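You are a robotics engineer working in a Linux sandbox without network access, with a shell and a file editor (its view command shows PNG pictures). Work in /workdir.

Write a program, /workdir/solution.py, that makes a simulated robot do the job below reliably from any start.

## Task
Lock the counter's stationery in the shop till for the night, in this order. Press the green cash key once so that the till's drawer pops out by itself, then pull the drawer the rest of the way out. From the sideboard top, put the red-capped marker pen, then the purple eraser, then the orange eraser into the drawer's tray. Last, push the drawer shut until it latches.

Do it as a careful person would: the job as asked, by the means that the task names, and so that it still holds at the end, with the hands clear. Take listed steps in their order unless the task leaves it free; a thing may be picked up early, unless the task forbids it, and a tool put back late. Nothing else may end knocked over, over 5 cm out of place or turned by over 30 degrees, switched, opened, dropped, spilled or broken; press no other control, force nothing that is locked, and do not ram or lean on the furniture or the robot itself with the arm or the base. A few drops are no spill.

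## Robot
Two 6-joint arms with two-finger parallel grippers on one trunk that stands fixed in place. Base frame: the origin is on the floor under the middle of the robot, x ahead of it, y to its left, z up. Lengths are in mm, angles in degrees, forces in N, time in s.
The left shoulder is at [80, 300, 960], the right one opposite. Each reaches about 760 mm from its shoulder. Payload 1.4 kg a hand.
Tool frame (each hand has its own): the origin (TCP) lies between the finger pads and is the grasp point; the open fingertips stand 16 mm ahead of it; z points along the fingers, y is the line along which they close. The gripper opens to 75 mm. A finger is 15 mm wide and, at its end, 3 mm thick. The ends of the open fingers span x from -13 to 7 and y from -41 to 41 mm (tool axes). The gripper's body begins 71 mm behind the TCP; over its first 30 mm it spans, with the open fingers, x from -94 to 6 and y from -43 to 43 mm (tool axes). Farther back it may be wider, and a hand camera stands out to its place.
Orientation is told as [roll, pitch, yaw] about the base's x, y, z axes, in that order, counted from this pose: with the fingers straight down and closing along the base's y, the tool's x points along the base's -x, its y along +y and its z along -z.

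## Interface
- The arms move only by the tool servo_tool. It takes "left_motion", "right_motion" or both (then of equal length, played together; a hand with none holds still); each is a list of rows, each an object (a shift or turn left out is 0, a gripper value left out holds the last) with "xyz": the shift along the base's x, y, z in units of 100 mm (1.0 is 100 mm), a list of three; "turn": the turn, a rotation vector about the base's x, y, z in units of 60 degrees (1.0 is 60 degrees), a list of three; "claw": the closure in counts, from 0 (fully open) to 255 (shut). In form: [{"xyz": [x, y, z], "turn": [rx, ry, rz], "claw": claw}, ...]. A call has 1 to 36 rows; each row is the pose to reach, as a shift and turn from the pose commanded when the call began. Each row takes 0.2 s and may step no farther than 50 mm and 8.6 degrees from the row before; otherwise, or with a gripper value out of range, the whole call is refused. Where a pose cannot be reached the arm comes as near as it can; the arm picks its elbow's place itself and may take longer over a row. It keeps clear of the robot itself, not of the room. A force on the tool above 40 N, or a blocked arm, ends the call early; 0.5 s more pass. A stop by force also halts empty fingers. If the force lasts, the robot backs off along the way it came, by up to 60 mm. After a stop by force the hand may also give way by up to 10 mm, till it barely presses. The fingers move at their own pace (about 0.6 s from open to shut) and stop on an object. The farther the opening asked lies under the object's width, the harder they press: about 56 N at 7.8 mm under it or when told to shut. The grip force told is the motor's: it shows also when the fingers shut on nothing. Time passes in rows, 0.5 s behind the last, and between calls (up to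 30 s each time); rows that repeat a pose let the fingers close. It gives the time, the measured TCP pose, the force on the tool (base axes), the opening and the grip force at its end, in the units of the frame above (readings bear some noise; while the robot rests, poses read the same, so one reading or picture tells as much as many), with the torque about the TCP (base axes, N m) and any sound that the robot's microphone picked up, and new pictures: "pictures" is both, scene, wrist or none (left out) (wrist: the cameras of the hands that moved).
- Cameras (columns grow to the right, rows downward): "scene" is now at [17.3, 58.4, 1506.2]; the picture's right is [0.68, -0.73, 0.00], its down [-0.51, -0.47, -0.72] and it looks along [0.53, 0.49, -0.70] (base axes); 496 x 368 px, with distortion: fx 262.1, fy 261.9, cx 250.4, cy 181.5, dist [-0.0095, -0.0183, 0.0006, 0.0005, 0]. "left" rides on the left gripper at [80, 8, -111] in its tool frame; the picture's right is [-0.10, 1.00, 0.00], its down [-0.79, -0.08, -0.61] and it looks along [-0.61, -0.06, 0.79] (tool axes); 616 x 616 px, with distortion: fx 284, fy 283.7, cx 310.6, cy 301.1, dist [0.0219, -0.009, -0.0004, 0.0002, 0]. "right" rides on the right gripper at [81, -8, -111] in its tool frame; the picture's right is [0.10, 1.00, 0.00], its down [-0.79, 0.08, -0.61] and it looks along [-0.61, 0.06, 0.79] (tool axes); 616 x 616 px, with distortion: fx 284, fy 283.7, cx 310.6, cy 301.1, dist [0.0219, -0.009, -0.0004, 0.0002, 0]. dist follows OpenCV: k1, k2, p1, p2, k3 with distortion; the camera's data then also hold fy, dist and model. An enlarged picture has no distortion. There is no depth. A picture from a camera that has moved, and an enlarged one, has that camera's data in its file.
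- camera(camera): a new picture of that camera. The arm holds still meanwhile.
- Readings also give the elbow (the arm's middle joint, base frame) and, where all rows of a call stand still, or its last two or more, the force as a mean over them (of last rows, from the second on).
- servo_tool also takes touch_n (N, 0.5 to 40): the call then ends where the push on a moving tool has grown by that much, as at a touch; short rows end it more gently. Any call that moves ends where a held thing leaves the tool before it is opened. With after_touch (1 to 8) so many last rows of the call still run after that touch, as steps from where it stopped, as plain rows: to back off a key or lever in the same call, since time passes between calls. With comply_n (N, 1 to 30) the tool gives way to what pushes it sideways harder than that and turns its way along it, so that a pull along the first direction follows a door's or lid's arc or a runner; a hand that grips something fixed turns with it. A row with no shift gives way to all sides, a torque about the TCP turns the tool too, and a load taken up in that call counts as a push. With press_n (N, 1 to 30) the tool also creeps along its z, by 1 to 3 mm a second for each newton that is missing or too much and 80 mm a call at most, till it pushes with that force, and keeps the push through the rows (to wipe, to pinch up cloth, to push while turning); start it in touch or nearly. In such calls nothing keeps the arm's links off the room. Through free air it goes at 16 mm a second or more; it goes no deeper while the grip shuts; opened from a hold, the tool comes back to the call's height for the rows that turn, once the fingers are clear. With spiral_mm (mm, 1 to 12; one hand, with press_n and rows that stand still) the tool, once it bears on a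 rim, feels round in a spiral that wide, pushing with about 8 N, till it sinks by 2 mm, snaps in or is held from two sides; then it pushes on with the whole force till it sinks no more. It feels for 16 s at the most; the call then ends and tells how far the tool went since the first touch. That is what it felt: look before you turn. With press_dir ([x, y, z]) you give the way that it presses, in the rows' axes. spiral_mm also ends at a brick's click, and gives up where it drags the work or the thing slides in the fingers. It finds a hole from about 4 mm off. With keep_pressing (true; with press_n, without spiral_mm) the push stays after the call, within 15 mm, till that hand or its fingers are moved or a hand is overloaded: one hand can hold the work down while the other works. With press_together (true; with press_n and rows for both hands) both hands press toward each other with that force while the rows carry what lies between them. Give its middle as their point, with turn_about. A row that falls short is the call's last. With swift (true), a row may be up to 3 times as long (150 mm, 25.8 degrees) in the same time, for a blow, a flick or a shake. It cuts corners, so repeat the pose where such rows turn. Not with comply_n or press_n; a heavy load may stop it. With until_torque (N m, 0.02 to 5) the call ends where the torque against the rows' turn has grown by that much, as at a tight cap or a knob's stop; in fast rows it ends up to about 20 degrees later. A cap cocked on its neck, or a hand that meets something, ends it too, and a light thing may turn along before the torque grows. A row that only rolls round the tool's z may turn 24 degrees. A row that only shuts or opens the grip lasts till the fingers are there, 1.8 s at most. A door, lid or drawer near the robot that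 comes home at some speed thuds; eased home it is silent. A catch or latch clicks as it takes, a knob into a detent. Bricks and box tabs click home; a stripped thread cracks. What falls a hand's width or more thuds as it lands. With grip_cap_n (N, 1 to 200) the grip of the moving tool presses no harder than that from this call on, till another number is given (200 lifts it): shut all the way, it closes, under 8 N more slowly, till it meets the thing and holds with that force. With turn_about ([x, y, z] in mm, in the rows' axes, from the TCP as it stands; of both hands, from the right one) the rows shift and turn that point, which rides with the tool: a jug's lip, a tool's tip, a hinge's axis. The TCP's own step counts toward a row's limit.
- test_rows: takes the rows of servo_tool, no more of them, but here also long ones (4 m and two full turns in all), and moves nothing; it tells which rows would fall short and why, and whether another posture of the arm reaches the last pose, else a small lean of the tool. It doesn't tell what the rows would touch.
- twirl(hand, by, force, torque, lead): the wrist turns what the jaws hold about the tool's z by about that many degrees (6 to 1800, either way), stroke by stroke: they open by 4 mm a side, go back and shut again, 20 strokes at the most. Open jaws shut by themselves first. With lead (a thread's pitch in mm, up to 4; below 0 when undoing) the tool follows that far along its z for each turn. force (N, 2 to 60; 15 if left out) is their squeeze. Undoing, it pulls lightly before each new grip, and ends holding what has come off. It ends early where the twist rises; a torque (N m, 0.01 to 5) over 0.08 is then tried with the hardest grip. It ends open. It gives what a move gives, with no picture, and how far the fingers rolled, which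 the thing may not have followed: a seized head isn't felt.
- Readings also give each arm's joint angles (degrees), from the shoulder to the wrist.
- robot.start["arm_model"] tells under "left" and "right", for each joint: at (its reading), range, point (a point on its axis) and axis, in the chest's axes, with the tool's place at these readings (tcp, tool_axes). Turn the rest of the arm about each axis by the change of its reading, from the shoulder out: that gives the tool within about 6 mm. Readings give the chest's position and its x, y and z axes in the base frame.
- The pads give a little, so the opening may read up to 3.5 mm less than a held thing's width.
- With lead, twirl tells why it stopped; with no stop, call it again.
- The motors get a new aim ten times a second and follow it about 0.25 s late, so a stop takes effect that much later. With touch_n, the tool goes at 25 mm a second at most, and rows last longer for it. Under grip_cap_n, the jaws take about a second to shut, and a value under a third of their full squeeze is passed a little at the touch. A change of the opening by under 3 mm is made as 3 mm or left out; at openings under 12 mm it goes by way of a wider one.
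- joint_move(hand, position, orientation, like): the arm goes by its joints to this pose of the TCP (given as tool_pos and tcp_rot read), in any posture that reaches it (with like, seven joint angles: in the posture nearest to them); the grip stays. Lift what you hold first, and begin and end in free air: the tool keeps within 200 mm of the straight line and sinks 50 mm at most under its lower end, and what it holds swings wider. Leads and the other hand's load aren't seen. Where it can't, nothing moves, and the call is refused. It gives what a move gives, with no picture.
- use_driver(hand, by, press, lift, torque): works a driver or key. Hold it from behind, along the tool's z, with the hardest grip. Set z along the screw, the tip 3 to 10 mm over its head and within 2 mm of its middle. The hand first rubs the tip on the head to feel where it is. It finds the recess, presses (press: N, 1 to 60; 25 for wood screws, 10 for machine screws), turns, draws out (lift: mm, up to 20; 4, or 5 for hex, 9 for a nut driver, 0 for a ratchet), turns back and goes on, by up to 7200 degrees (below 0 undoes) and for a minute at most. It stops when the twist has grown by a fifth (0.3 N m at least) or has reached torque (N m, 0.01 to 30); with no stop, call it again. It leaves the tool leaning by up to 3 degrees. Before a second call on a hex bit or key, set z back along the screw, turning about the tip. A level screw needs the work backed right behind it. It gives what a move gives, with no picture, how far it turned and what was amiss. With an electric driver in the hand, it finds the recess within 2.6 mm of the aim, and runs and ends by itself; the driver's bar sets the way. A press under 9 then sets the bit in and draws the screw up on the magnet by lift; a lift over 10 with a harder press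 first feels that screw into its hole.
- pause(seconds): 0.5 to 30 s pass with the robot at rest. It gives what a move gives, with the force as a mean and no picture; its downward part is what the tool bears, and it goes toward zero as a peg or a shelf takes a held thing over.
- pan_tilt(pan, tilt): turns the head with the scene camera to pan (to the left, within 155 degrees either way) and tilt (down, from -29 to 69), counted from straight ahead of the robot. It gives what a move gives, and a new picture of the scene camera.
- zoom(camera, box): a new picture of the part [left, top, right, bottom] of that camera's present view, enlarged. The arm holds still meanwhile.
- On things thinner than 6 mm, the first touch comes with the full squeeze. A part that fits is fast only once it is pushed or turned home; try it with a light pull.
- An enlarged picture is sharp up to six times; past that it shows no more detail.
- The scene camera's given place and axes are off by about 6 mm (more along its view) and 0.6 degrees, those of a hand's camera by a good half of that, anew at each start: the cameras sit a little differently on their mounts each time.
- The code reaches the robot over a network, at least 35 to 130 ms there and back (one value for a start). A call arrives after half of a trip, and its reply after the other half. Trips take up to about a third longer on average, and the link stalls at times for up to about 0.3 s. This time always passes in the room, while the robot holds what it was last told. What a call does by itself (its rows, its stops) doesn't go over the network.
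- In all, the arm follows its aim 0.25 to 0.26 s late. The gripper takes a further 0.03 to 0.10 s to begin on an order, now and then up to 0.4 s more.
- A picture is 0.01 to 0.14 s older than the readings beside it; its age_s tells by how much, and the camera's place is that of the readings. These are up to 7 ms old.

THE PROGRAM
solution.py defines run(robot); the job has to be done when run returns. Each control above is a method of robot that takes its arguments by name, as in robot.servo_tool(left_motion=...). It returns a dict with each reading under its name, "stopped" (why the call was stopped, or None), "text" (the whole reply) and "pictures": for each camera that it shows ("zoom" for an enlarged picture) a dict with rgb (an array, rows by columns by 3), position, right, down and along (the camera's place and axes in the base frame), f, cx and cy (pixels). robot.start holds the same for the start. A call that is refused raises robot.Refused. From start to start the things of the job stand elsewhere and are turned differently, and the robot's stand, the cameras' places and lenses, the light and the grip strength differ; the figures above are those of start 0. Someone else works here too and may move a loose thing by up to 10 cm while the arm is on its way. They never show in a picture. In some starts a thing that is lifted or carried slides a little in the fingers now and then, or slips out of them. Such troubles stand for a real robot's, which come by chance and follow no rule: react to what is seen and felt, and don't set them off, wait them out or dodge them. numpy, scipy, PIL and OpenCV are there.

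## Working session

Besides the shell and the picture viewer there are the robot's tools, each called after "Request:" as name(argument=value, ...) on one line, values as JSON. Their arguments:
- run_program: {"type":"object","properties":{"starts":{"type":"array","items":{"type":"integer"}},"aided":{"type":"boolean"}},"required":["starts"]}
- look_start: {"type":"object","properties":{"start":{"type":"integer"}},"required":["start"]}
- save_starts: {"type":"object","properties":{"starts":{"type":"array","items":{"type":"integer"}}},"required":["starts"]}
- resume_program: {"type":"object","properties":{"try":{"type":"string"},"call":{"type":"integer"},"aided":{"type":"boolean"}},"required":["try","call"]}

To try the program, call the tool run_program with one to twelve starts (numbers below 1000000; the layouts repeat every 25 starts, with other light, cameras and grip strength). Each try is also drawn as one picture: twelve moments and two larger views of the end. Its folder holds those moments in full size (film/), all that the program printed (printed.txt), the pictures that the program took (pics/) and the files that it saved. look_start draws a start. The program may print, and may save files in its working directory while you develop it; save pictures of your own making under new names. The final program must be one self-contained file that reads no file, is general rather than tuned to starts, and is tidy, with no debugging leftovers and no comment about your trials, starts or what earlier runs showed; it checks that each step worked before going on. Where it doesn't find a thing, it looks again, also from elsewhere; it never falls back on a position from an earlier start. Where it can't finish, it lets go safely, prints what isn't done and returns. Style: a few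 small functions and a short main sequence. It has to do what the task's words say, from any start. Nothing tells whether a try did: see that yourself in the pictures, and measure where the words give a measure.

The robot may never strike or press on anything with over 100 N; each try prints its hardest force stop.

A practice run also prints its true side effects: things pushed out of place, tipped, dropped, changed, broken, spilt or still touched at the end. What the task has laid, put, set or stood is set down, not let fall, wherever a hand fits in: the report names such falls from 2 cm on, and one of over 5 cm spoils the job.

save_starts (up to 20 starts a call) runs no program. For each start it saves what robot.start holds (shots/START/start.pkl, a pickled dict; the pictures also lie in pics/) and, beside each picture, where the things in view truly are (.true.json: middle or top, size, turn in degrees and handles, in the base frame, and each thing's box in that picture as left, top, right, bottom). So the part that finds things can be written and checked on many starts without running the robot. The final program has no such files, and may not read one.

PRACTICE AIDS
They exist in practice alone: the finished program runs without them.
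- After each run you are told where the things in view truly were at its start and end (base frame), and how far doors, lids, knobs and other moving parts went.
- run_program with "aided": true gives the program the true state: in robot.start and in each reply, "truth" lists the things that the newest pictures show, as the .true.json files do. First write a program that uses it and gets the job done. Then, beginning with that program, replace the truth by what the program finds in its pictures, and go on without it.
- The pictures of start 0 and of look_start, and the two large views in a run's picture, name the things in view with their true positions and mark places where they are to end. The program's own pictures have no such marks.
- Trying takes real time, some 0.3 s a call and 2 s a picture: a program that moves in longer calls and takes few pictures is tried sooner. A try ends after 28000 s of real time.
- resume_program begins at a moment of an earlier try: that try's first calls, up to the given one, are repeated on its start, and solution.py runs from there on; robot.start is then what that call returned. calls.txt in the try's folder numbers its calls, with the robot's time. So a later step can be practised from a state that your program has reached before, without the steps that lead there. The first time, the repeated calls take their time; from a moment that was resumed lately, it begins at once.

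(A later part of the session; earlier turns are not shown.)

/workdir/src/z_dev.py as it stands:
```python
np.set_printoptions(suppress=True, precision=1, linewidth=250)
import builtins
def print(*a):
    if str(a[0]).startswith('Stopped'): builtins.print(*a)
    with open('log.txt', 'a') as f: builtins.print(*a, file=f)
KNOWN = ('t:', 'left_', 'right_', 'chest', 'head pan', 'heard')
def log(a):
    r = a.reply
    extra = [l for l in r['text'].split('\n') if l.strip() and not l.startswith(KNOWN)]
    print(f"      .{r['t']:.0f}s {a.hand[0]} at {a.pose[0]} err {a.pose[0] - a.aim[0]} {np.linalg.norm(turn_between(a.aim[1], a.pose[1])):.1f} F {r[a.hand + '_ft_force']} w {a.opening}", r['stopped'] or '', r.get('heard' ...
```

```bash
cd /workdir; ls; cat build.sh; wc -l src/*.py solution.py
```

```text
build.sh
pics
runs
shots
solution.py
src
start0
tmp
#!/bin/sh
# dev build: with logging;  ./build.sh final : clean file
cd /workdir/src
if [ "$1" = final ]; then cat a_head.py b_kin.py c_world.py d_vision.py e_arm.py f_job.py | grep -v '#DEV' > ../solution.py
else cat a_head.py z_dev.py b_kin.py c_world.py d_vision.py e_arm.py f_job.py > ../solution.py; fi
python3 -c "import runpy; runpy.run_path('/workdir/solution.py')"
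   80 src/a_head.py
  112 src/b_kin.py
  229 src/c_world.py
  183 src/d_vision.py
  128 src/e_arm.py
  249 src/f_job.py
   12 src/z_dev.py
  993 solution.py
 1986 total
```

```bash
cd /workdir; cat src/a_head.py src/b_kin.py src/c_world.py
```

```text
"""Lock the stationery in the shop till: open the drawer, put three things in, shut it.

The head camera finds the till and the things, a search over hand poses picks a hand and a way to
reach each place, the hand camera corrects the last stretch, and heights are found by touch.
Lengths are in mm and angles in degrees. A pose is (TCP position, tool axes) in the base frame.
"""
import itertools
from collections import namedtuple

import cv2
import numpy as np
from scipy.optimize import differential_evolution, minimize
from scipy.spatial.transform import Rotation

# The arms: heading, shoulder, elbow, wrist pitch, wrist yaw, roll.
SIDE = {'left': 1, 'right': -1}
UPPER_ARM, FOREARM, FOREARM_BEND, WRIST, HAND, CRANK = 264.0, 252.3, 13.76, 73.9, 166.4, 43.9
JOINT_RANGE = np.array([[-148, -88, 2, -88, -88, -118], [148, 118, 160, 88, 88, 118]])
LONGEST_SPAN = UPPER_ARM + FOREARM - 8
PARKED = np.array([128, 15, 72, 82, 0, 0])
UP = np.array([0.0, 0.0, 1.0])
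DOWN = np.diag([-1.0, 1.0, -1.0])

# The hand in tool axes: a finger's outline (x, thickness, z) and the rest as balls (x, y, z, radius).
FINGER = np.array([(6, 0, 16), (-4, 3, 16), (6, 3, 16), (6, 6, 0), (6, 12, -15), (6, 20, -30), (6, 28, -45),
                   (6, 28, -62), (-20, 6, 1), (-36, 12, -14), (-54, 20, -29), (-75, 26, -42), (-94, 28, -52),
                   (-22, 20, -30), (-20, 28, -47), (-48, 28, -47)], float)
PALM = np.array([(x, y, -74, 7) for x in (0, -30, -60, -88) for y in (-37, 37)]
                + [(0, 0, -74, 7), (-85, 0, -90, 14), (-44, 0, -105, 30), (-44, 0, -140, 32),
                   (-44, 0, -170, 42), (15, 0, -111, 7), (45, 0, -111, 7)], float)
FINGERTIP = np.array([2.0, 0.0, 16.0])
CAMERA, SIGHT = np.array([80.0, 0.0, -111.0]), np.array([-0.17, 0.0, 0.98])
PINCH = np.array([0.0, 0.0, 10.0])
FULL_OPENING, HOVER = 75, 85

# The till in its own axes: x into the till, y to its left, z up from the middle of its foot.
TOP_Z = 800.0
KEY_TOP, KEY_X, KEY_PITCH = 138, -70, 56
CASH_KEY = np.array([KEY_X, -2 * KEY_PITCH, KEY_TOP], float)
TRAVEL, FRONT_X, FRONT_THICKNESS, FRONT_BOTTOM, FRONT_TOP = 150, -182, 10, 11, 84
TRAY_X, TRAY_Y, TRAY_FLOOR = (-171, -61), 145, 16
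SPACE_X, SPACE_Y, WALL_X = (-186, 130), (170, 560), 200

# Colours as (hue, its spread, least saturation), and what is looked for as convex parts of these colours.
HUES = {'red': (-1, 14, 0.55), 'orange': (24, 10, 0.66), 'amber': (42, 12, 0.55), 'green': (130, 45, 0.22),
        'blue': (235, 35, 0.25), 'purple': (285, 36, 0.26)}
WHITES = {'white': (0.36, 151, 1.15, 1.65), 'ivory': (0.5, 85, 1.04, 1.16)}
Thing = namedtuple('Thing', 'size model')


def block(x, y, z):
    return np.array(list(itertools.product(x, y, z)), float)


def rod(x, radius):
    return np.array([(end, radius * np.cos(a), radius * np.sin(a)) for end in x for a in np.arange(12) * np.pi / 6])


def eraser(colour):
    return Thing((62, 22, 12), ((colour, block((-30, 8), (-11.3, 11.3), (-5.5, 5.5))),
                                ('white', block((8, 30), (-10.4, 10.4), (-5.7, 5.7))),
                                ('white', block((-30.5, -30), (-10, 10), (-5, 5)))))


KEYS = (('green', block((-18.6, 18.6), (-18.6, 18.6), (-8.5, 0))), ('amber', block((-18.6, 18.6), (37.4, 74.6), (-8.5, 0))))
KEY_ROW = KEYS + (('ivory', block((-18, 18), (94, 242), (-1, 0))),)
LAST_KEY = (('ivory', block((-18.3, 18.3), (-18.3, 18.3), (-4, 0))),)
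PEN = Thing((135, 18, 18), (('red', rod((-67, -19), 9)), ('white', rod((-19, 60), 8.4)), ('red', rod((60, 67), 8.4))))
THINGS = {'marker pen': PEN, 'purple eraser': eraser('purple'), 'orange eraser': eraser('orange')}

Sighting = namedtuple('Sighting', 'place yaw share')
Box = namedtuple('Box', 'centre half yaw margin')
Plan = namedtuple('Plan', 'cost hand values')
ROBOT_PLATE = Box(np.array([0.0, 0.0, 860.0]), np.array([175.0, 420.0, 45.0]), 0, 30)


class Failed(Exception):
    """A step of the job could not be done."""


# ---------------------------------------------------------------- geometry

def turn(axes, *angles):
    """Rotation(s) about the named moving axes, one after the other."""
    total = np.eye(3)
    for axis, angle in zip(axes, angles):
        cross = np.cross(np.eye(3), np.eye(3)['XYZ'.index(axis)])
        angle = np.radians(angle)[..., None, None]
        total = total @ (np.eye(3) + np.sin(angle) * cross + (1 - np.cos(angle)) * (cross @ cross))
    return total


def tool_axes(heading, tilt, lean):
    """Fingers tilted from straight down toward the heading, closing across it at a slope of lean."""
    return turn('ZXY', heading, lean, -tilt) @ DOWN


def wrap(angle, period=360):
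    return (angle + period / 2) % period - period / 2


def box_corners(box, wider=0):
    return box.centre + (block((-1, 1), (-1, 1), (-1, 1)) * (box.half + wider)) @ turn('Z', box.yaw).T


def shoulder(hand):
    return np.array([60.0, 300.0 * SIDE[hand], 960.0])


def forward(hand, joints):
    heading, upper, elbow, pitch, yaw, roll = np.moveaxis(joints, -1, 0)
    links = ((20, 90), (UPPER_ARM, upper), (FOREARM, upper + elbow - FOREARM_BEND), (WRIST, upper + elbow + pitch))
    wrist = shoulder(hand) + sum(length * turn('ZY', heading, angle)[..., 2] for length, angle in links)
    axes = turn('ZY', heading, upper + elbow + pitch) @ turn('XZ', yaw, roll)
    return wrist + axes @ [CRANK, 0, HAND], axes


def inverse(hand, place, axes):
    """Joint angles for the pose(s), and how far the elbow could still stretch."""
    x, y, z = np.moveaxis(place - axes @ [CRANK, 0, HAND] - shoulder(hand), -1, 0)
    heading = np.degrees(np.arctan2(y, x))
    local = turn('Z', -heading) @ axes
    pitch = np.arctan2(local[..., 0, 2], local[..., 2, 2]) % (2 * np.pi)
    yaw = -np.arcsin(np.clip(local[..., 1, 2], -1, 1))
    roll = np.arctan2(local[..., 1, 0], local[..., 1, 1])
    out, up = np.hypot(x, y) - 20 - WRIST * np.sin(pitch), z - WRIST * np.cos(pitch)
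    span = np.hypot(out, up)
    elbow = np.arccos((np.clip(span, 50, LONGEST_SPAN) ** 2 - UPPER_ARM ** 2 - FOREARM ** 2) / (2 * UPPER_ARM * FOREARM))
    upper = np.arctan2(out, up) - np.arctan2(FOREARM * np.sin(elbow), UPPER_ARM + FOREARM * np.cos(elbow))
    angles = np.degrees(np.stack([np.radians(heading), upper, elbow, pitch - upper - elbow, yaw, roll], -1))
    return angles + [0, 0, FOREARM_BEND, -FOREARM_BEND, 0, 0], LONGEST_SPAN - span


def carried(place, axes, points):
    """Points given in the axes of the pose(s), in the base frame."""
    return place[..., None, :] + points @ np.swapaxes(axes, -1, -2)


def finger_points(opening):
    right = FINGER + np.multiply.outer(opening, [[0, 0.5, 0]])
    return np.concatenate([right, right * [1, -1, 1]], -2)


def hand_balls(hand, place, axes, opening):
    """Centres and radii of balls that cover the fingers, the hand, its camera and the wrist."""
    palm = np.vstack([PALM, (80, 8 * SIDE[hand], -111, 13)])
    joints = inverse(hand, place, axes)[0]
    link = turn('ZY', joints[..., 0], joints[..., 1:4].sum(-1))
    wrist = carried(place - axes @ [CRANK, 0, HAND], link, np.array([(-70, 0, 0), (0, 0, -WRIST)]))
    centres = np.concatenate([carried(place, axes, finger_points(opening)), carried(place, axes, palm[:, :3]), wrist], -2)
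    return centres, np.r_[np.zeros(2 * len(FINGER)), palm[:, 3], 45, 50]


def gaps(centres, radii, boxes):
    """The least distance from the balls to each box, as a share of the margin that it asks for."""
    x, y, z = np.moveaxis(centres, -1, 0).astype(np.float32)
    shares = []
    for centre, half, yaw, margin in boxes:
        cos, sin = float(np.cos(np.radians(yaw))), float(np.sin(np.radians(yaw)))
        dx, dy, dz = x - float(centre[0]), y - float(centre[1]), z - float(centre[2])
        a, b, c = (abs(d) - float(h) for d, h in zip((cos * dx + sin * dy, cos * dy - sin * dx, dz), half))
        outside = np.sqrt(np.maximum(a, 0) ** 2 + np.maximum(b, 0) ** 2 + np.maximum(c, 0) ** 2)
        shares.append((outside + np.minimum(np.maximum(np.maximum(a, b), c), 0) - radii).min(-1) / margin)
    return np.stack(shares, -1)


def penalty(share):
    """Nothing while a margin is kept, a little as it shrinks and much when it is all but gone."""
    return 2 * np.clip(1 - share, 0, 1) ** 2 + 30 * np.maximum(0.2 - share, 0)


def strain(hand, place, axes, opening, boxes, floor=TOP_Z):
    """How near the pose(s) are to the arm's limits, to the boxes and, fingers apart, to the floor."""
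    joints, stretch = inverse(hand, place, axes)
    room = np.minimum(joints - JOINT_RANGE[0], JOINT_RANGE[1] - joints).min(-1)
    centres, radii = hand_balls(hand, place, axes, opening)
    height = (centres[..., 2] - radii)[..., radii > 0].min(-1) - floor
    return (penalty(stretch / 20) + penalty(room / 15) + penalty(height / 25)
            + penalty(gaps(centres, radii, boxes + [ROBOT_PLATE])).sum(-1))


def search(cost, bounds, hands=SIDE, rounds=60):
    """The hand and the values within the bounds for which cost(hand, *values) is least."""
    plans = []
    for hand in hands:
        best = differential_evolution(lambda values: cost(hand, *values), bounds, popsize=20, maxiter=rounds, tol=0,
                                      strategy='randtobest1bin', recombination=0.9, vectorized=True,
                                      updating='deferred', polish=False, seed=0)
        plans.append(Plan(best.fun, hand, best.x))
    return min(plans)


# ---------------------------------------------------------------- what stands on the sideboard

class Counter:
    """The till's place, its drawer, and the boxes that the hands have to keep off."""

    def __init__(self, origin, yaw):
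        self.origin, self.yaw, self.axes = origin, yaw, turn('Z', yaw)
        self.drawer = 0.0
        self.things, self.stowed = {}, set()
        self.clutter = []

    def at(self, x, y, z):
        return self.origin + np.stack(np.broadcast_arrays(x, y, z), -1) @ self.axes.T

    def local(self, point):
        return (point - self.origin) @ self.axes

    def box(self, x, y, z, margin=20):
        return Box(self.at(np.mean(x), np.mean(y), np.mean(z)), np.ptp([x, y, z], axis=1) / 2, self.yaw, margin)

    def till(self):
        """Foot, key deck, the keys but the cash key, display, and the wall behind."""
        return [self.box((-170, 170), (-165, 165), (0, 90)), self.box((-150, 165), (-155, 155), (90, 125), 15),
                self.box((-90, -50), (-76, 132), (125, KEY_TOP)), self.box((50, 165), (-155, 155), (125, 205)),
                self.box((WALL_X, 1000), (-1000, 1000), (0, 1000))]

    def cash_key(self):
        return self.box((-90, -50), (-132, -92), (125, KEY_TOP))

    def drawer_front(self, out):
        return self.box((FRONT_X - out, FRONT_X + FRONT_THICKNESS - out), (-163, 163), (0, FRONT_TOP))

    def drawer_walls(self, out):
        """The tray's two sides, and the part of the drawer behind it."""
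        front, back = TRAY_X[0] - out, TRAY_X[1] - out
        return [self.box((front, back), (side * TRAY_Y, side * (TRAY_Y + 7)), (0, 66)) for side in (1, -1)] + [
            self.box((back, TRAY_X[1]), (-TRAY_Y - 7, TRAY_Y + 7), (0, 66))]

    def tray(self):
        return self.box(np.subtract(TRAY_X, self.drawer), (-TRAY_Y, TRAY_Y), (TRAY_FLOOR, 60))

    def slide_drawer(self, out):
        for name in self.stowed:
            box = self.things[name]
            self.things[name] = box._replace(centre=box.centre - (out - self.drawer) * self.axes[:, 0])
        self.drawer = out

    def note(self, name, box):
        """Remember where the thing lies, and whether both of its ends are in the tray."""
        ends = box.centre + np.outer([-1, 1], turn('Z', box.yaw)[:, 0]) * (box.half[0] - 10)
        inside = np.all(abs((ends - self.tray().centre) @ self.axes)[:, :2] < self.tray().half[:2] + 6)
        self.things[name] = box
        self.stowed = self.stowed | {name} if inside else self.stowed - {name}

    def loose(self, but=None):
        return self.clutter + [box for name, box in self.things.items() if name != but]

    def everything(self, but=None):
        return (self.till() + [self.cash_key(), self.drawer_front(self.drawer)] + self.drawer_walls(self.drawer)
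                + self.loose(but))


# ---------------------------------------------------------------- choosing the hand's poses

def by_tip(tip, axes):
    return tip - axes @ FINGERTIP, axes


def backed_off(pose, distance=50):
    """The pose from which to come in: above it and a little behind."""
    place, axes = pose
    way = UP - 0.4 * axes[..., 2]
    return place + distance * way / np.linalg.norm(way, axis=-1, keepdims=True), axes


def plan_press(counter):
    """Shut fingertips on the cash key, with room for the key's stroke and the drawer's jump."""
    boxes = counter.till() + counter.loose() + [counter.box((FRONT_X - TRAVEL, -170), (-163, 163), (0, FRONT_TOP))]

    def pose(heading, tilt, roll, dx, dy):
        axes = tool_axes(heading, tilt, 0) @ turn('Z', roll)
        return by_tip(counter.at(*CASH_KEY) + np.stack([dx, dy, 0 * dx], -1), axes)

    def cost(hand, heading, tilt, roll, dx, dy):
        place, axes = pose(heading, tilt, roll, dx, dy)
        return (strain(hand, place - 3 * UP, axes, 0, boxes) + strain(hand, *backed_off((place, axes)), 0, boxes)
                + ((tilt - 25) / 60) ** 2 + (roll / 150) ** 2 + (dx ** 2 + dy ** 2) / 10 ** 2)

    plan = search(cost, [(-120, 120), (0, 80), (-110, 110), (-9, 9), (-9, 9)])
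    return plan, pose(*plan.values)


def plan_pull(counter, opening):
    """Fingers astride the top edge of the drawer's front."""
    def pose(out, y, heading, tilt, lean):
        axes = tool_axes(counter.yaw + 90 * np.sign(heading), tilt, lean)
        return by_tip(counter.at(FRONT_X + FRONT_THICKNESS / 2 - out, y, FRONT_TOP - 25), axes)

    def cost(hand, y, heading, tilt, lean):
        return (sum(strain(hand, *pose(out, y, heading, tilt, lean), opening, counter.till() + counter.drawer_walls(out))
                    for out in (counter.drawer, TRAVEL))
                + strain(hand, *backed_off(pose(counter.drawer, y, heading, tilt, lean)), opening, counter.till())
                + (y / 120) ** 2 + ((tilt - 10) / 40) ** 2 + (lean / 8) ** 2)

    plan = search(cost, [(-110, 110), (-1, 1), (-10, 45), (-12, 12)])
    return plan, pose(counter.drawer, *plan.values)


def plan_push(counter):
    """Shut fingertips against the drawer's face, from wide open to a little past shut."""
    boxes = counter.till()[1:] + counter.loose()

    def pose(out, y, swivel, tilt, roll):
        return by_tip(counter.at(FRONT_X - out, y, 50), tool_axes(counter.yaw + swivel, tilt, 0) @ turn('Z', roll))

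    def cost(hand, y, swivel, tilt, roll):
        return (sum(strain(hand, *pose(out, y, swivel, tilt, roll), 0, boxes, TOP_Z - 20) for out in (counter.drawer + 40, -25))
                + (y / 120) ** 2 + (swivel / 25) ** 2 + ((tilt - 55 + abs(roll) / 6) / 10) ** 2 + (roll / 120) ** 2)

    plan = search(cost, [(-110, 110), (-35, 35), (35, 65), (-100, 100)])
    return plan, pose(counter.drawer, *plan.values)


def plan_look(counter, point):
    """A hand's camera over the point, looking down as steeply as it can."""
    def pose(heading, tilt, distance):
        axes = tool_axes(heading, tilt, 0)
        return point - axes @ CAMERA - distance[..., None] * (axes @ SIGHT), axes

    def cost(hand, heading, tilt, distance):
        return (strain(hand, *pose(heading, tilt, distance), FULL_OPENING, counter.everything(), TOP_Z + 100)
                + ((tilt + 10) / 30) ** 2 + ((distance - 260) / 60) ** 2)

    plan = search(cost, [(-120, 120), (-10, 50), (230, 330)])
    return plan, pose(*plan.values)


Grasp = namedtuple('Grasp', 'pose opening width load cost')


def resting(pinch, axes, points, floor):
    """The pose with the pinch over that place and the lowest of the tool's points on the floor."""
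    place = pinch - axes @ PINCH
    return place + np.multiply.outer(floor - carried(place, axes, points)[..., 2].min(-1), UP), axes


def grasp_on(lying, heading, tilt, lean, shift, spare):
    """A pinch across a thing or, if it is short enough, from end to end; it turns in line with the jaws."""
    length, breadth, height = 2 * lying.half
    endwise = (abs(wrap(heading - lying.yaw, 180)) > 55) & (length < FULL_OPENING - 10)
    skew = wrap(heading - lying.yaw - 90 * endwise, 180)
    along, width = np.where(endwise, breadth, length), np.where(endwise, length, breadth)
    offset = shift * (along / 2 - 8)
    axes = tool_axes(heading, tilt, lean)
    pinch = lying.centre + turn('Z', heading - skew)[..., 0] * offset[..., None]
    pose = resting(pinch, axes, finger_points(width), lying.centre[2] - height / 2)
    outline = block(np.linspace(-1, 1, 7), (-1, 1), (-1, 1)) * lying.half
    middle = pinch - turn('Z', heading)[..., 0] * offset[..., None]
    load = (carried(middle, turn('Z', heading + 90 * endwise), outline) - pose[0][..., None, :]) @ axes
    slant = np.radians(np.minimum(abs(skew), 60))
    opening = np.minimum(width / np.cos(slant) + 12 * np.tan(slant) + spare, FULL_OPENING)
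    cost = ((tilt - 10) / 60) ** 2 + (lean * width / 220) ** 2 + (skew / np.where(endwise, 10, 16)) ** 2
    cost += (shift / 0.6) ** 2 + 2.5 * endwise + ((36 - spare) / 18) ** 2
    return Grasp(pose, opening, width, load, cost)


def laid_at(counter, grasp, floor, x, y, heading, tilt, lean):
    """The pose that rests the held thing on the floor with its middle at x, y of the till."""
    axes = tool_axes(heading, tilt, lean)
    pinch = counter.at(x, y, 0) + (axes @ (PINCH - grasp.load.mean(-2))[..., None])[..., 0]
    return resting(pinch, axes, np.concatenate([grasp.load, finger_points(grasp.width)], -2), floor)


def taking_cost(hand, lying, grasp, boxes):
    floor = lying.centre[2] - lying.half[2]
    return grasp.cost + sum(strain(hand, *pose, grasp.opening, boxes, floor)
                            for pose in (grasp.pose, backed_off(grasp.pose))) / 1.5


def laying_cost(hand, grasp, pose, floor, boxes):
    load = carried(*pose, grasp.load)
    fall = load[..., 2].mean(-1) - floor - np.ptp(carried(*grasp.pose, grasp.load)[..., 2], axis=-1) / 2
    footprints = [Box(box.centre, box.half + 30 * UP, box.yaw, box.margin + 10) for box in boxes]
    return ((fall / 10) ** 2 + penalty(gaps(load, 0, footprints)).sum(-1)
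            + sum(strain(hand, *p, np.minimum(grasp.width + 14, FULL_OPENING), boxes, floor)
                  for p in (pose, (pose[0] + 45 * UP, pose[1]), (pose[0] + 90 * UP, pose[1]))) / 2)


GRASP_BOUNDS = [(-170, 170), (-20, 58), (-20, 20), (-1, 1), (9, 36)]
LAY_BOUNDS = [(-170, 170), (-20, 55), (-25, 25)]


def tray_site(counter):
    """The first thing goes toward the front and the second to the back right, which leaves room for the third."""
    middle = np.mean(TRAY_X) - counter.drawer
    best_x, best_y, x_range, y_range = ((-25, 0, 18, 500), (25, -70, 25, 60), (0, 0, 60, 500))[len(counter.stowed)]

    def cost(x, y):
        return ((x - middle - best_x) / x_range) ** 2 + ((y - best_y) / y_range) ** 2

    return TOP_Z + TRAY_FLOOR, [(middle - 30, middle + 30), (-110, 110)], cost


def handy_site(counter):
    """The sideboard beside the till, best where a hand reaches both it and the tray with ease."""
    tray = counter.at(np.mean(TRAY_X) - counter.drawer, 60, 0)

    def stretch(x, y):
        return np.min([sum(np.maximum(np.linalg.norm((place - shoulder(hand))[..., :2], axis=-1) - 500, 0)
                           for place in (counter.at(x, y, 0), tray)) for hand in SIDE], 0) / 25

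    return TOP_Z, [(-145, -40), (225, 420)], stretch


def plan_carry(counter, name, site):
    """A grasp and a place to lay the thing, chosen together since the grasp limits the laying."""
    lying, boxes = counter.things[name], counter.everything(but=name)
    floor, area, site_cost = site

    def cost(hand, *values):
        grasp = grasp_on(lying, *values[:5])
        pose = laid_at(counter, grasp, floor, *values[5:])
        return (taking_cost(hand, lying, grasp, boxes) + laying_cost(hand, grasp, pose, floor, boxes)
                + site_cost(*values[5:7]) + (values[9] / 20) ** 2)

    near = [hand for hand in SIDE if np.linalg.norm(lying.centre - shoulder(hand)) < 760] or SIDE
    return search(cost, GRASP_BOUNDS + area + LAY_BOUNDS, near, rounds=100)
```

```bash
cd /workdir; cat src/d_vision.py
```

```text
# ---------------------------------------------------------------- seeing

def ramp(values, start, end):
    return np.clip((values - start) / (end - start), 0, 1)


class View:
    """A picture without distortion, its camera, and how much each pixel looks like each colour."""

    def __init__(self, picture, shift=0):
        self.origin = np.array(picture['position'], float) + shift
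        self.axes = np.array([picture[name] for name in ('right', 'down', 'along')], float)
        self.lens = np.array([[picture['f'], 0, picture['cx']], [0, picture.get('fy', picture['f']), picture['cy']], [0, 0, 1]])
        rgb = cv2.undistort(picture['rgb'], self.lens, np.array(picture.get('dist', np.zeros(5)), float))
        rgb = cv2.GaussianBlur(rgb.astype(np.float32) / 255, (0, 0), 0.7)
        hue, saturation, value = cv2.split(cv2.cvtColor(rgb, cv2.COLOR_RGB2HSV))
        self.redness = np.log((rgb[..., 0] + 0.02) / (rgb[..., 1] + 0.02))
        self.colours = {}
        for name, (middle, spread, least) in HUES.items():
            likeness = (ramp(abs(wrap(hue - middle)), spread + 3, spread - 3) * ramp(value, 0.06, 0.14)
                        * ramp(saturation, least - 0.07, least + 0.07))
            self.colours[name] = cv2.morphologyEx(likeness, cv2.MORPH_CLOSE, np.ones((5, 5)))
        for name, (most, window, dim, bright) in WHITES.items():
            around = cv2.medianBlur(np.uint8(255 * rgb[..., 2]), window) / 255
            self.colours[name] = (ramp(saturation, most + 0.06, most - 0.06)
                                  * ramp((rgb[..., 2] + 0.03) / (around + 0.03), dim, bright))

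    def pixels(self, points):
        seen = (points - self.origin) @ self.axes.T @ self.lens.T
        return seen[..., :2] / np.maximum(seen[..., 2:], 20)

    def sample(self, image, grid):
        """The image's values where it shows this grid of points."""
        return cv2.remap(image.astype(np.float32), self.pixels(grid).astype(np.float32), None, cv2.INTER_LINEAR)

    def paint(self, solids):
        """A picture that holds at each pixel the number, from 1 on, of the convex solid seen there."""
        canvas = np.zeros(self.redness.shape, np.uint8)
        for index in np.argsort([-np.linalg.norm(points.mean(0) - self.origin) for points in solids]):
            cv2.fillConvexPoly(canvas, cv2.convexHull(np.int32(16 * self.pixels(solids[index]))), int(index) + 1, shift=4)
        return canvas

    def agreement(self, model, place, yaw):
        """For each part of the model, how many pixels it covers there and how many of them have its colour."""
        axes = turn('Z', yaw)
        canvas = self.paint([carried(place, axes, points) for _, points in model])
        left, top, width, height = cv2.boundingRect(canvas)
        window = np.s_[top:top + height, left:left + width]
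        masks = [(canvas[window] == index + 1, self.colours[colour][window]) for index, (colour, _) in enumerate(model)]
        return np.array([(mask.sum(), likeness[mask].sum()) for mask, likeness in masks]).T

    def spill(self, model, place, yaw):
        """How much of the model's hues lies just outside it, where there should be none."""
        covered = self.paint([carried(place, turn('Z', yaw), points) for _, points in model])
        ring = (cv2.dilate(covered, np.ones((17, 17))) > 0) & (cv2.dilate(covered, np.ones((7, 7))) == 0)
        return max(self.colours[colour][ring].sum() * (colour in HUES) for colour, _ in model) / (ring.sum() + 1)

    def hide(self, box):
        """What lies behind this box may have any colour."""
        hidden = self.paint([box_corners(box)]) > 0
        for likeness in self.colours.values():
            likeness[hidden] = 0.45

    def rays_to(self, colour):
        """The directions from the camera to the largest patches of that colour."""
        _, _, stats, middles = cv2.connectedComponentsWithStats(np.uint8(self.colours[colour] > 0.5))
        areas = stats[:, cv2.CC_STAT_AREA]
        rays = [np.linalg.solve(self.lens, [*middles[label], 1]) @ self.axes
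                for label in np.argsort(-areas)[:20] if label and areas[label] > 15]
        return [ray / np.linalg.norm(ray) for ray in rays]


def fit(view, model, start, expected, doubt):
    """Move the model's x, y, z and yaw until its colours lie on the picture's, but not far beyond their doubt."""
    weights = np.array([0.5 if colour == 'white' else 1 for colour, _ in model])
    scale = view.agreement(model, start[:3], start[3])[0] @ weights + 1

    def misfit(values):
        covered, agreeing = view.agreement(model, values[:3], values[3])
        return (covered / 2 - agreeing) @ weights / scale + 0.015 * np.sum(((values - expected) / doubt) ** 2)

    for reach in (6, 2):
        simplex = np.vstack([start, start + np.diag(np.minimum(doubt, reach))])
        start = minimize(misfit, start, method='Nelder-Mead', options={'initial_simplex': simplex, 'xatol': 0.1, 'fatol': 1e-3}).x
    covered, agreeing = view.agreement(model, start[:3], start[3])
    colours = np.array([colour for colour, _ in model])
    parts = [colours == colour for colour in colours if colour != 'white'] + [...]
    share = min(agreeing[part].sum() / (covered[part].sum() + 10) for part in parts)
    return Sighting(start[:3], start[3], share - view.spill(model, start[:3], start[3]))


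def best_of(sightings, least):
    return max((seen for seen in sightings if seen.share > least), key=lambda seen: seen.share, default=None)


def find(view, model, height, allowed, least=0.55, rise=0.1):
    """The model, lying at this height at any allowed patch of its first colour; None if it isn't there."""
    colour, lead = model[0][0], model[0][1].mean(0)

    def share(guess):
        covered, agreeing = view.agreement(model, guess[:3], guess[3])
        return (agreeing / (covered + 30)).sum() - 2 * view.spill(model, guess[:3], guess[3])

    spots = [view.origin + ray * (height + lead[2] - view.origin[2]) / ray[2] for ray in view.rays_to(colour) if ray[2] < 0]
    guesses = [max((np.r_[spot - turn('Z', yaw) @ lead, yaw] for yaw in range(-180, 180, 15)), key=share)
               for spot in spots if allowed(spot)]
    return best_of((fit(view, model, guess, guess, np.array([50, 50, rise, 50]))
                    for guess in sorted(guesses, key=share)[-2:]), least)


def find_near(view, model, place, yaw, doubt):
    """The model close to where it is expected, as a hand's camera has it; None if it isn't there."""
    colour, lead = model[0][0], place + turn('Z', yaw) @ model[0][1].mean(0) - view.origin
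    shifts = [ray * np.linalg.norm(lead) - lead for ray in view.rays_to(colour)]
    return best_of((fit(view, model, np.r_[place + shift, yaw], np.r_[place, yaw], np.array([doubt, doubt, doubt, 4]))
                    for shift in shifts if np.linalg.norm(shift) < 3 * doubt), 0.4)


def till_at(view, key):
    """The till with its cash key as sighted, and by how much the camera must be higher than it is said to be
    for the row of keys to have its length. None if the row's last key isn't there."""
    first, last = (key.place + steps * KEY_PITCH * turn('Z', key.yaw)[:, 1] for steps in (0.5, 4))
    last = fit(view, LAST_KEY, np.r_[last, key.yaw], np.r_[last, key.yaw], np.array([20, 20, 0.1, 2]))
    row = last.place - first
    scale, yaw = 3.5 * KEY_PITCH / np.linalg.norm(row), np.degrees(np.arctan2(-row[0], row[1]))
    if last.share < 0.5 or abs(scale - 1) > 0.08:
        return None
    x, y, z = view.origin + scale * (first - view.origin) - turn('Z', yaw) @ (CASH_KEY + [0, KEY_PITCH / 2, 0])
    return Counter(np.array([x, y, TOP_Z]), yaw), TOP_Z - z


def drawer_opening(view, counter):
    """How far the drawer is out: below its grey front the picture turns brown across the whole width."""
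    outs = np.arange(-25.0, TRAVEL + 30)
    strip = view.sample(view.redness, counter.at(FRONT_X - outs[:, None], np.linspace(-150, 150, 76), FRONT_BOTTOM))
    profile = np.percentile(strip, 15, axis=1)
    rise = np.convolve(profile, np.r_[np.ones(7), 0, -np.ones(7)] / 7, 'valid')
    first = np.argmax(rise > 0.7 * rise.max())
    return outs[7 + first + rise[first:first + 7].argmax()] if rise.max() > 0.07 else None


def clutter(view, counter, known):
    """Boxes round whatever else is not bare wood. What the picture allows to be tall is taken for a cash box,
    with a handle on its lid and a key in its front."""
    x, y = np.mgrid[SPACE_X[0]:SPACE_X[1]:2, SPACE_Y[0]:SPACE_Y[1]:2]
    wood = np.median(view.sample(view.redness, counter.at(x, y, 0))[x < 0])
    solids = [box_corners(box, 3) for box in counter.till() + known]
    other = (view.redness < wood - 0.07) & (view.colours['blue'] < 0.1) & (view.paint(solids) == 0)

    def patches(height, least):
        mask = np.all([view.sample(other, counter.at(x, y, z)) > 0.5 for z in (0, height)], axis=0)
        mask = cv2.morphologyEx(np.uint8(mask), cv2.MORPH_CLOSE, np.ones((3, 3)))
        count, labels = cv2.connectedComponents(cv2.morphologyEx(mask, cv2.MORPH_OPEN, np.ones((least, least))))
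        return [np.percentile([x[labels == label], y[labels == label]], [0, 100], axis=1).T for label in range(1, count)]

    boxes = [counter.box(xs, ys, (0, 2), 4) for xs, ys in patches(0, 5)]
    for xs, ys in patches(66, 19):
        boxes += [counter.box(xs + [-8, 60], ys, (0, 77)), counter.box(xs[0] + [50, 100], ys + [55, -55], (0, 102)),
                  counter.box(xs[0] + [-36, 0], ys.mean() + [-12, 12], (0, 52), 12)]
    return boxes


class Head:
    """The head camera. Its given place is a little off; shift makes up for that."""

    def __init__(self, robot):
        self.robot, self.shift, self.picture = robot, np.zeros(3), robot.start['pictures']['scene']

    def turn(self, pan, tilt):
        self.picture = self.robot.pan_tilt(pan=float(pan), tilt=float(tilt))['pictures']['scene']
        return View(self.picture, self.shift)

    def face(self, point):
        x, y, z = point - self.picture['position']
        self.turn(*np.degrees([np.arctan2(y, x), np.arctan2(-z, np.hypot(x, y))]))

    def zoom(self, point, radius):
        view = View(self.picture, self.shift)
        half = np.array([4 / 3, 1]) * radius * self.picture['f'] / ((point - view.origin) @ view.axes[2])
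        box = np.clip([view.pixels(point) - half, view.pixels(point) + half], 0, view.redness.shape[::-1])
        return View(self.robot.zoom(camera='scene', box=box.astype(int).ravel().tolist())['pictures']['zoom'], self.shift)
```

```bash
cd /workdir; cat src/e_arm.py; cat src/z_dev.py
```

```text
# ---------------------------------------------------------------- moving an arm

def turn_between(axes, target):
    return Rotation.from_matrix(target @ axes.T).as_rotvec(degrees=True)


def turned(axes, vector):
    return Rotation.from_rotvec(vector, degrees=True).as_matrix() @ axes


def between(pose, target, step=30):
    """Poses on the straight way to the target, a row's length apart."""
    shift, twist = target[0] - pose[0], turn_between(pose[1], target[1])
    count = int(max(np.linalg.norm(shift) / step, np.linalg.norm(twist) / 7)) + 1
    return [(pose[0] + share * shift, turned(pose[1], share * twist)) for share in np.arange(1, count + 1) / count]


def joint_path(hand, stops):
    """Poses on the way through these joint angles, a row's length apart."""
    poses = []
    for start, end in itertools.pairwise(stops):
        place, axes = forward(hand, np.linspace(start, end, 21))
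        rows = max(np.linalg.norm(np.diff(place, axis=0), axis=1).max() / 45,
                   max(np.linalg.norm(turn_between(a, b)) for a, b in itertools.pairwise(axes)) / 8) * 20
        poses += zip(*forward(hand, np.linspace(start, end, int(rows) + 2)[1:]))
    return poses


class Arm:
    """One arm. Its joints are soft, so the pose it is aimed at and the pose it reads are kept apart."""

    def __init__(self, robot, hand):
        self.robot, self.hand, self.reply = robot, hand, robot.start
        self.aim, self.error = self.pose, np.zeros(3)

    @property
    def pose(self):
        axes = Rotation.from_euler('xyz', self.reply[f'{self.hand}_tcp_rot'], degrees=True).as_matrix() @ DOWN
        return np.array(self.reply[f'{self.hand}_tool_pos']), axes

    @property
    def opening(self):
        return self.reply[f'{self.hand}_gripper_width']

    @property
    def holding(self):
        return self.opening > 5 and self.reply[f'{self.hand}_grasp_force'] > 10

    @property
    def clicked(self):
        return 'click' in str(self.reply.get('heard'))

    def play(self, poses, opening=None):
        """Go through the poses; False if the robot ended the move early."""
        for first in range(0, len(poses), 20):
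            part = [forward(self.hand, inverse(self.hand, *pose)[0]) for pose in poses[first:first + 20]]
            rows = [{'xyz': ((place - self.aim[0]) / 100).tolist(), 'turn': (turn_between(self.aim[1], axes) / 60).tolist()}
                    for place, axes in part]
            if opening is not None:
                rows[0]['claw'] = int(255 * (1 - min(opening / FULL_OPENING, 1)))
            self.reply = self.robot.servo_tool(**{f'{self.hand}_motion': rows})
            self.aim = self.pose if self.reply['stopped'] else part[-1]
            log(self)  #DEV
            if self.reply['stopped']:
                return False
        return True

    def grip(self, opening):
        self.play([self.aim], opening)

    def line(self, pose, step=30):
        return self.play(between(self.aim, pose, step))

    def shift(self, vector, step=30):
        return self.line((self.aim[0] + vector, self.aim[1]), step)

    def feel(self, through, way, lag, beyond):
        """Creep along the line through that point, and at most so far beyond it, until something clicks or holds
        the tool back by lag more than the joints' friction does. Tells how far short of the point it ended."""
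        friction = abs(way[2]) * np.linalg.norm((through - shoulder(self.hand))[:2]) / 45
        while (short := (through - self.pose[0]) @ way) > -beyond:
            if (self.aim[0] - self.pose[0]) @ way > friction + lag + np.clip(short - 3, 0, 8):
                break
            aside = np.clip(0.6 * (through - self.pose[0] - short * way), -2.5, 2.5)
            if not self.play([(self.aim[0] + 4 * way + aside, self.aim[1])]) or self.clicked:
                break
        return (through - self.pose[0]) @ way

    def lower(self, pose, lag, beyond):
        """Come down to the pose, the last stretch by feel."""
        self.line((pose[0] + 12 * UP, pose[1]), 15)
        return self.feel(pose[0], -UP, lag, beyond)

    def travel(self, pose, boxes, opening=None, load=np.empty((0, 3))):
        """Swing to the pose by the joints, leaning back from the shoulder as far as it takes to pass over the boxes."""
        start, end = (inverse(self.hand, *p)[0] for p in (self.aim, pose))
        width = self.opening if opening is None else max(opening, self.opening)
        boxes = boxes + [ROBOT_PLATE, Box(np.array([0, 0, TOP_Z - 500]), np.array([2000, 2000, 500]), 0, 20)]

        def stops(first, second):
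            back = np.array([0, -1, 0, 0, 0, 0])
            return [start] + [q + lift * back for q, lift in ((start, first), (end, second)) if lift] + [end]

        def cost(lifts):
            joints = np.vstack([np.linspace(a, b, 30) for a, b in itertools.pairwise(stops(*lifts))])
            place, axes = forward(self.hand, joints)
            centres, radii = hand_balls(self.hand, place, axes, width)
            share = gaps(np.concatenate([centres, carried(place, axes, load)], 1), np.r_[radii, np.zeros(len(load))], boxes)
            wanted = np.minimum(np.minimum(share[0], share[-1]), 1.5)
            return np.maximum(wanted - share.min(0), 0).sum() + sum(lifts) / 150

        lifts = min(itertools.product((0, 4, 8, 14, 22, 32), repeat=2), key=cost)
        print('   travel', lifts, round(cost(lifts) - sum(lifts) / 150, 2))  #DEV
        return self.play(joint_path(self.hand, stops(*lifts)), opening)

    def park(self, boxes):
        """Out to the side and clear of the head camera's view."""
        pose = forward(self.hand, PARKED * [SIDE[self.hand], 1, 1, 1, 1, 1])
        if np.linalg.norm(self.pose[0] - pose[0]) > 50:
            self.line(backed_off(self.aim, 40))
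            self.travel(pose, boxes)
            if np.linalg.norm(self.pose[0] - self.aim[0]) > 10:
                self.aim = self.pose

    def view(self):
        return View(self.robot.camera(camera=self.hand)['pictures'][self.hand])


np.set_printoptions(suppress=True, precision=1, linewidth=250)
import builtins
def print(*a):
    if str(a[0]).startswith('Stopped'): builtins.print(*a)
    with open('log.txt', 'a') as f: builtins.print(*a, file=f)
KNOWN = ('t:', 'left_', 'right_', 'chest', 'head pan', 'heard')
def log(a):
    r = a.reply
    extra = [l for l in r['text'].split('\n') if l.strip() and not l.startswith(KNOWN)]
    print(f"      .{r['t']:.0f}s {a.hand[0]} at {a.pose[0]} err {a.pose[0] - a.aim[0]} {np.linalg.norm(turn_between(a.aim[1], a.pose[1])):.1f} F {r[a.hand + '_ft_force']} w {a.opening}", r['stopped'] or '', r.get('heard', ''), *extra)
```

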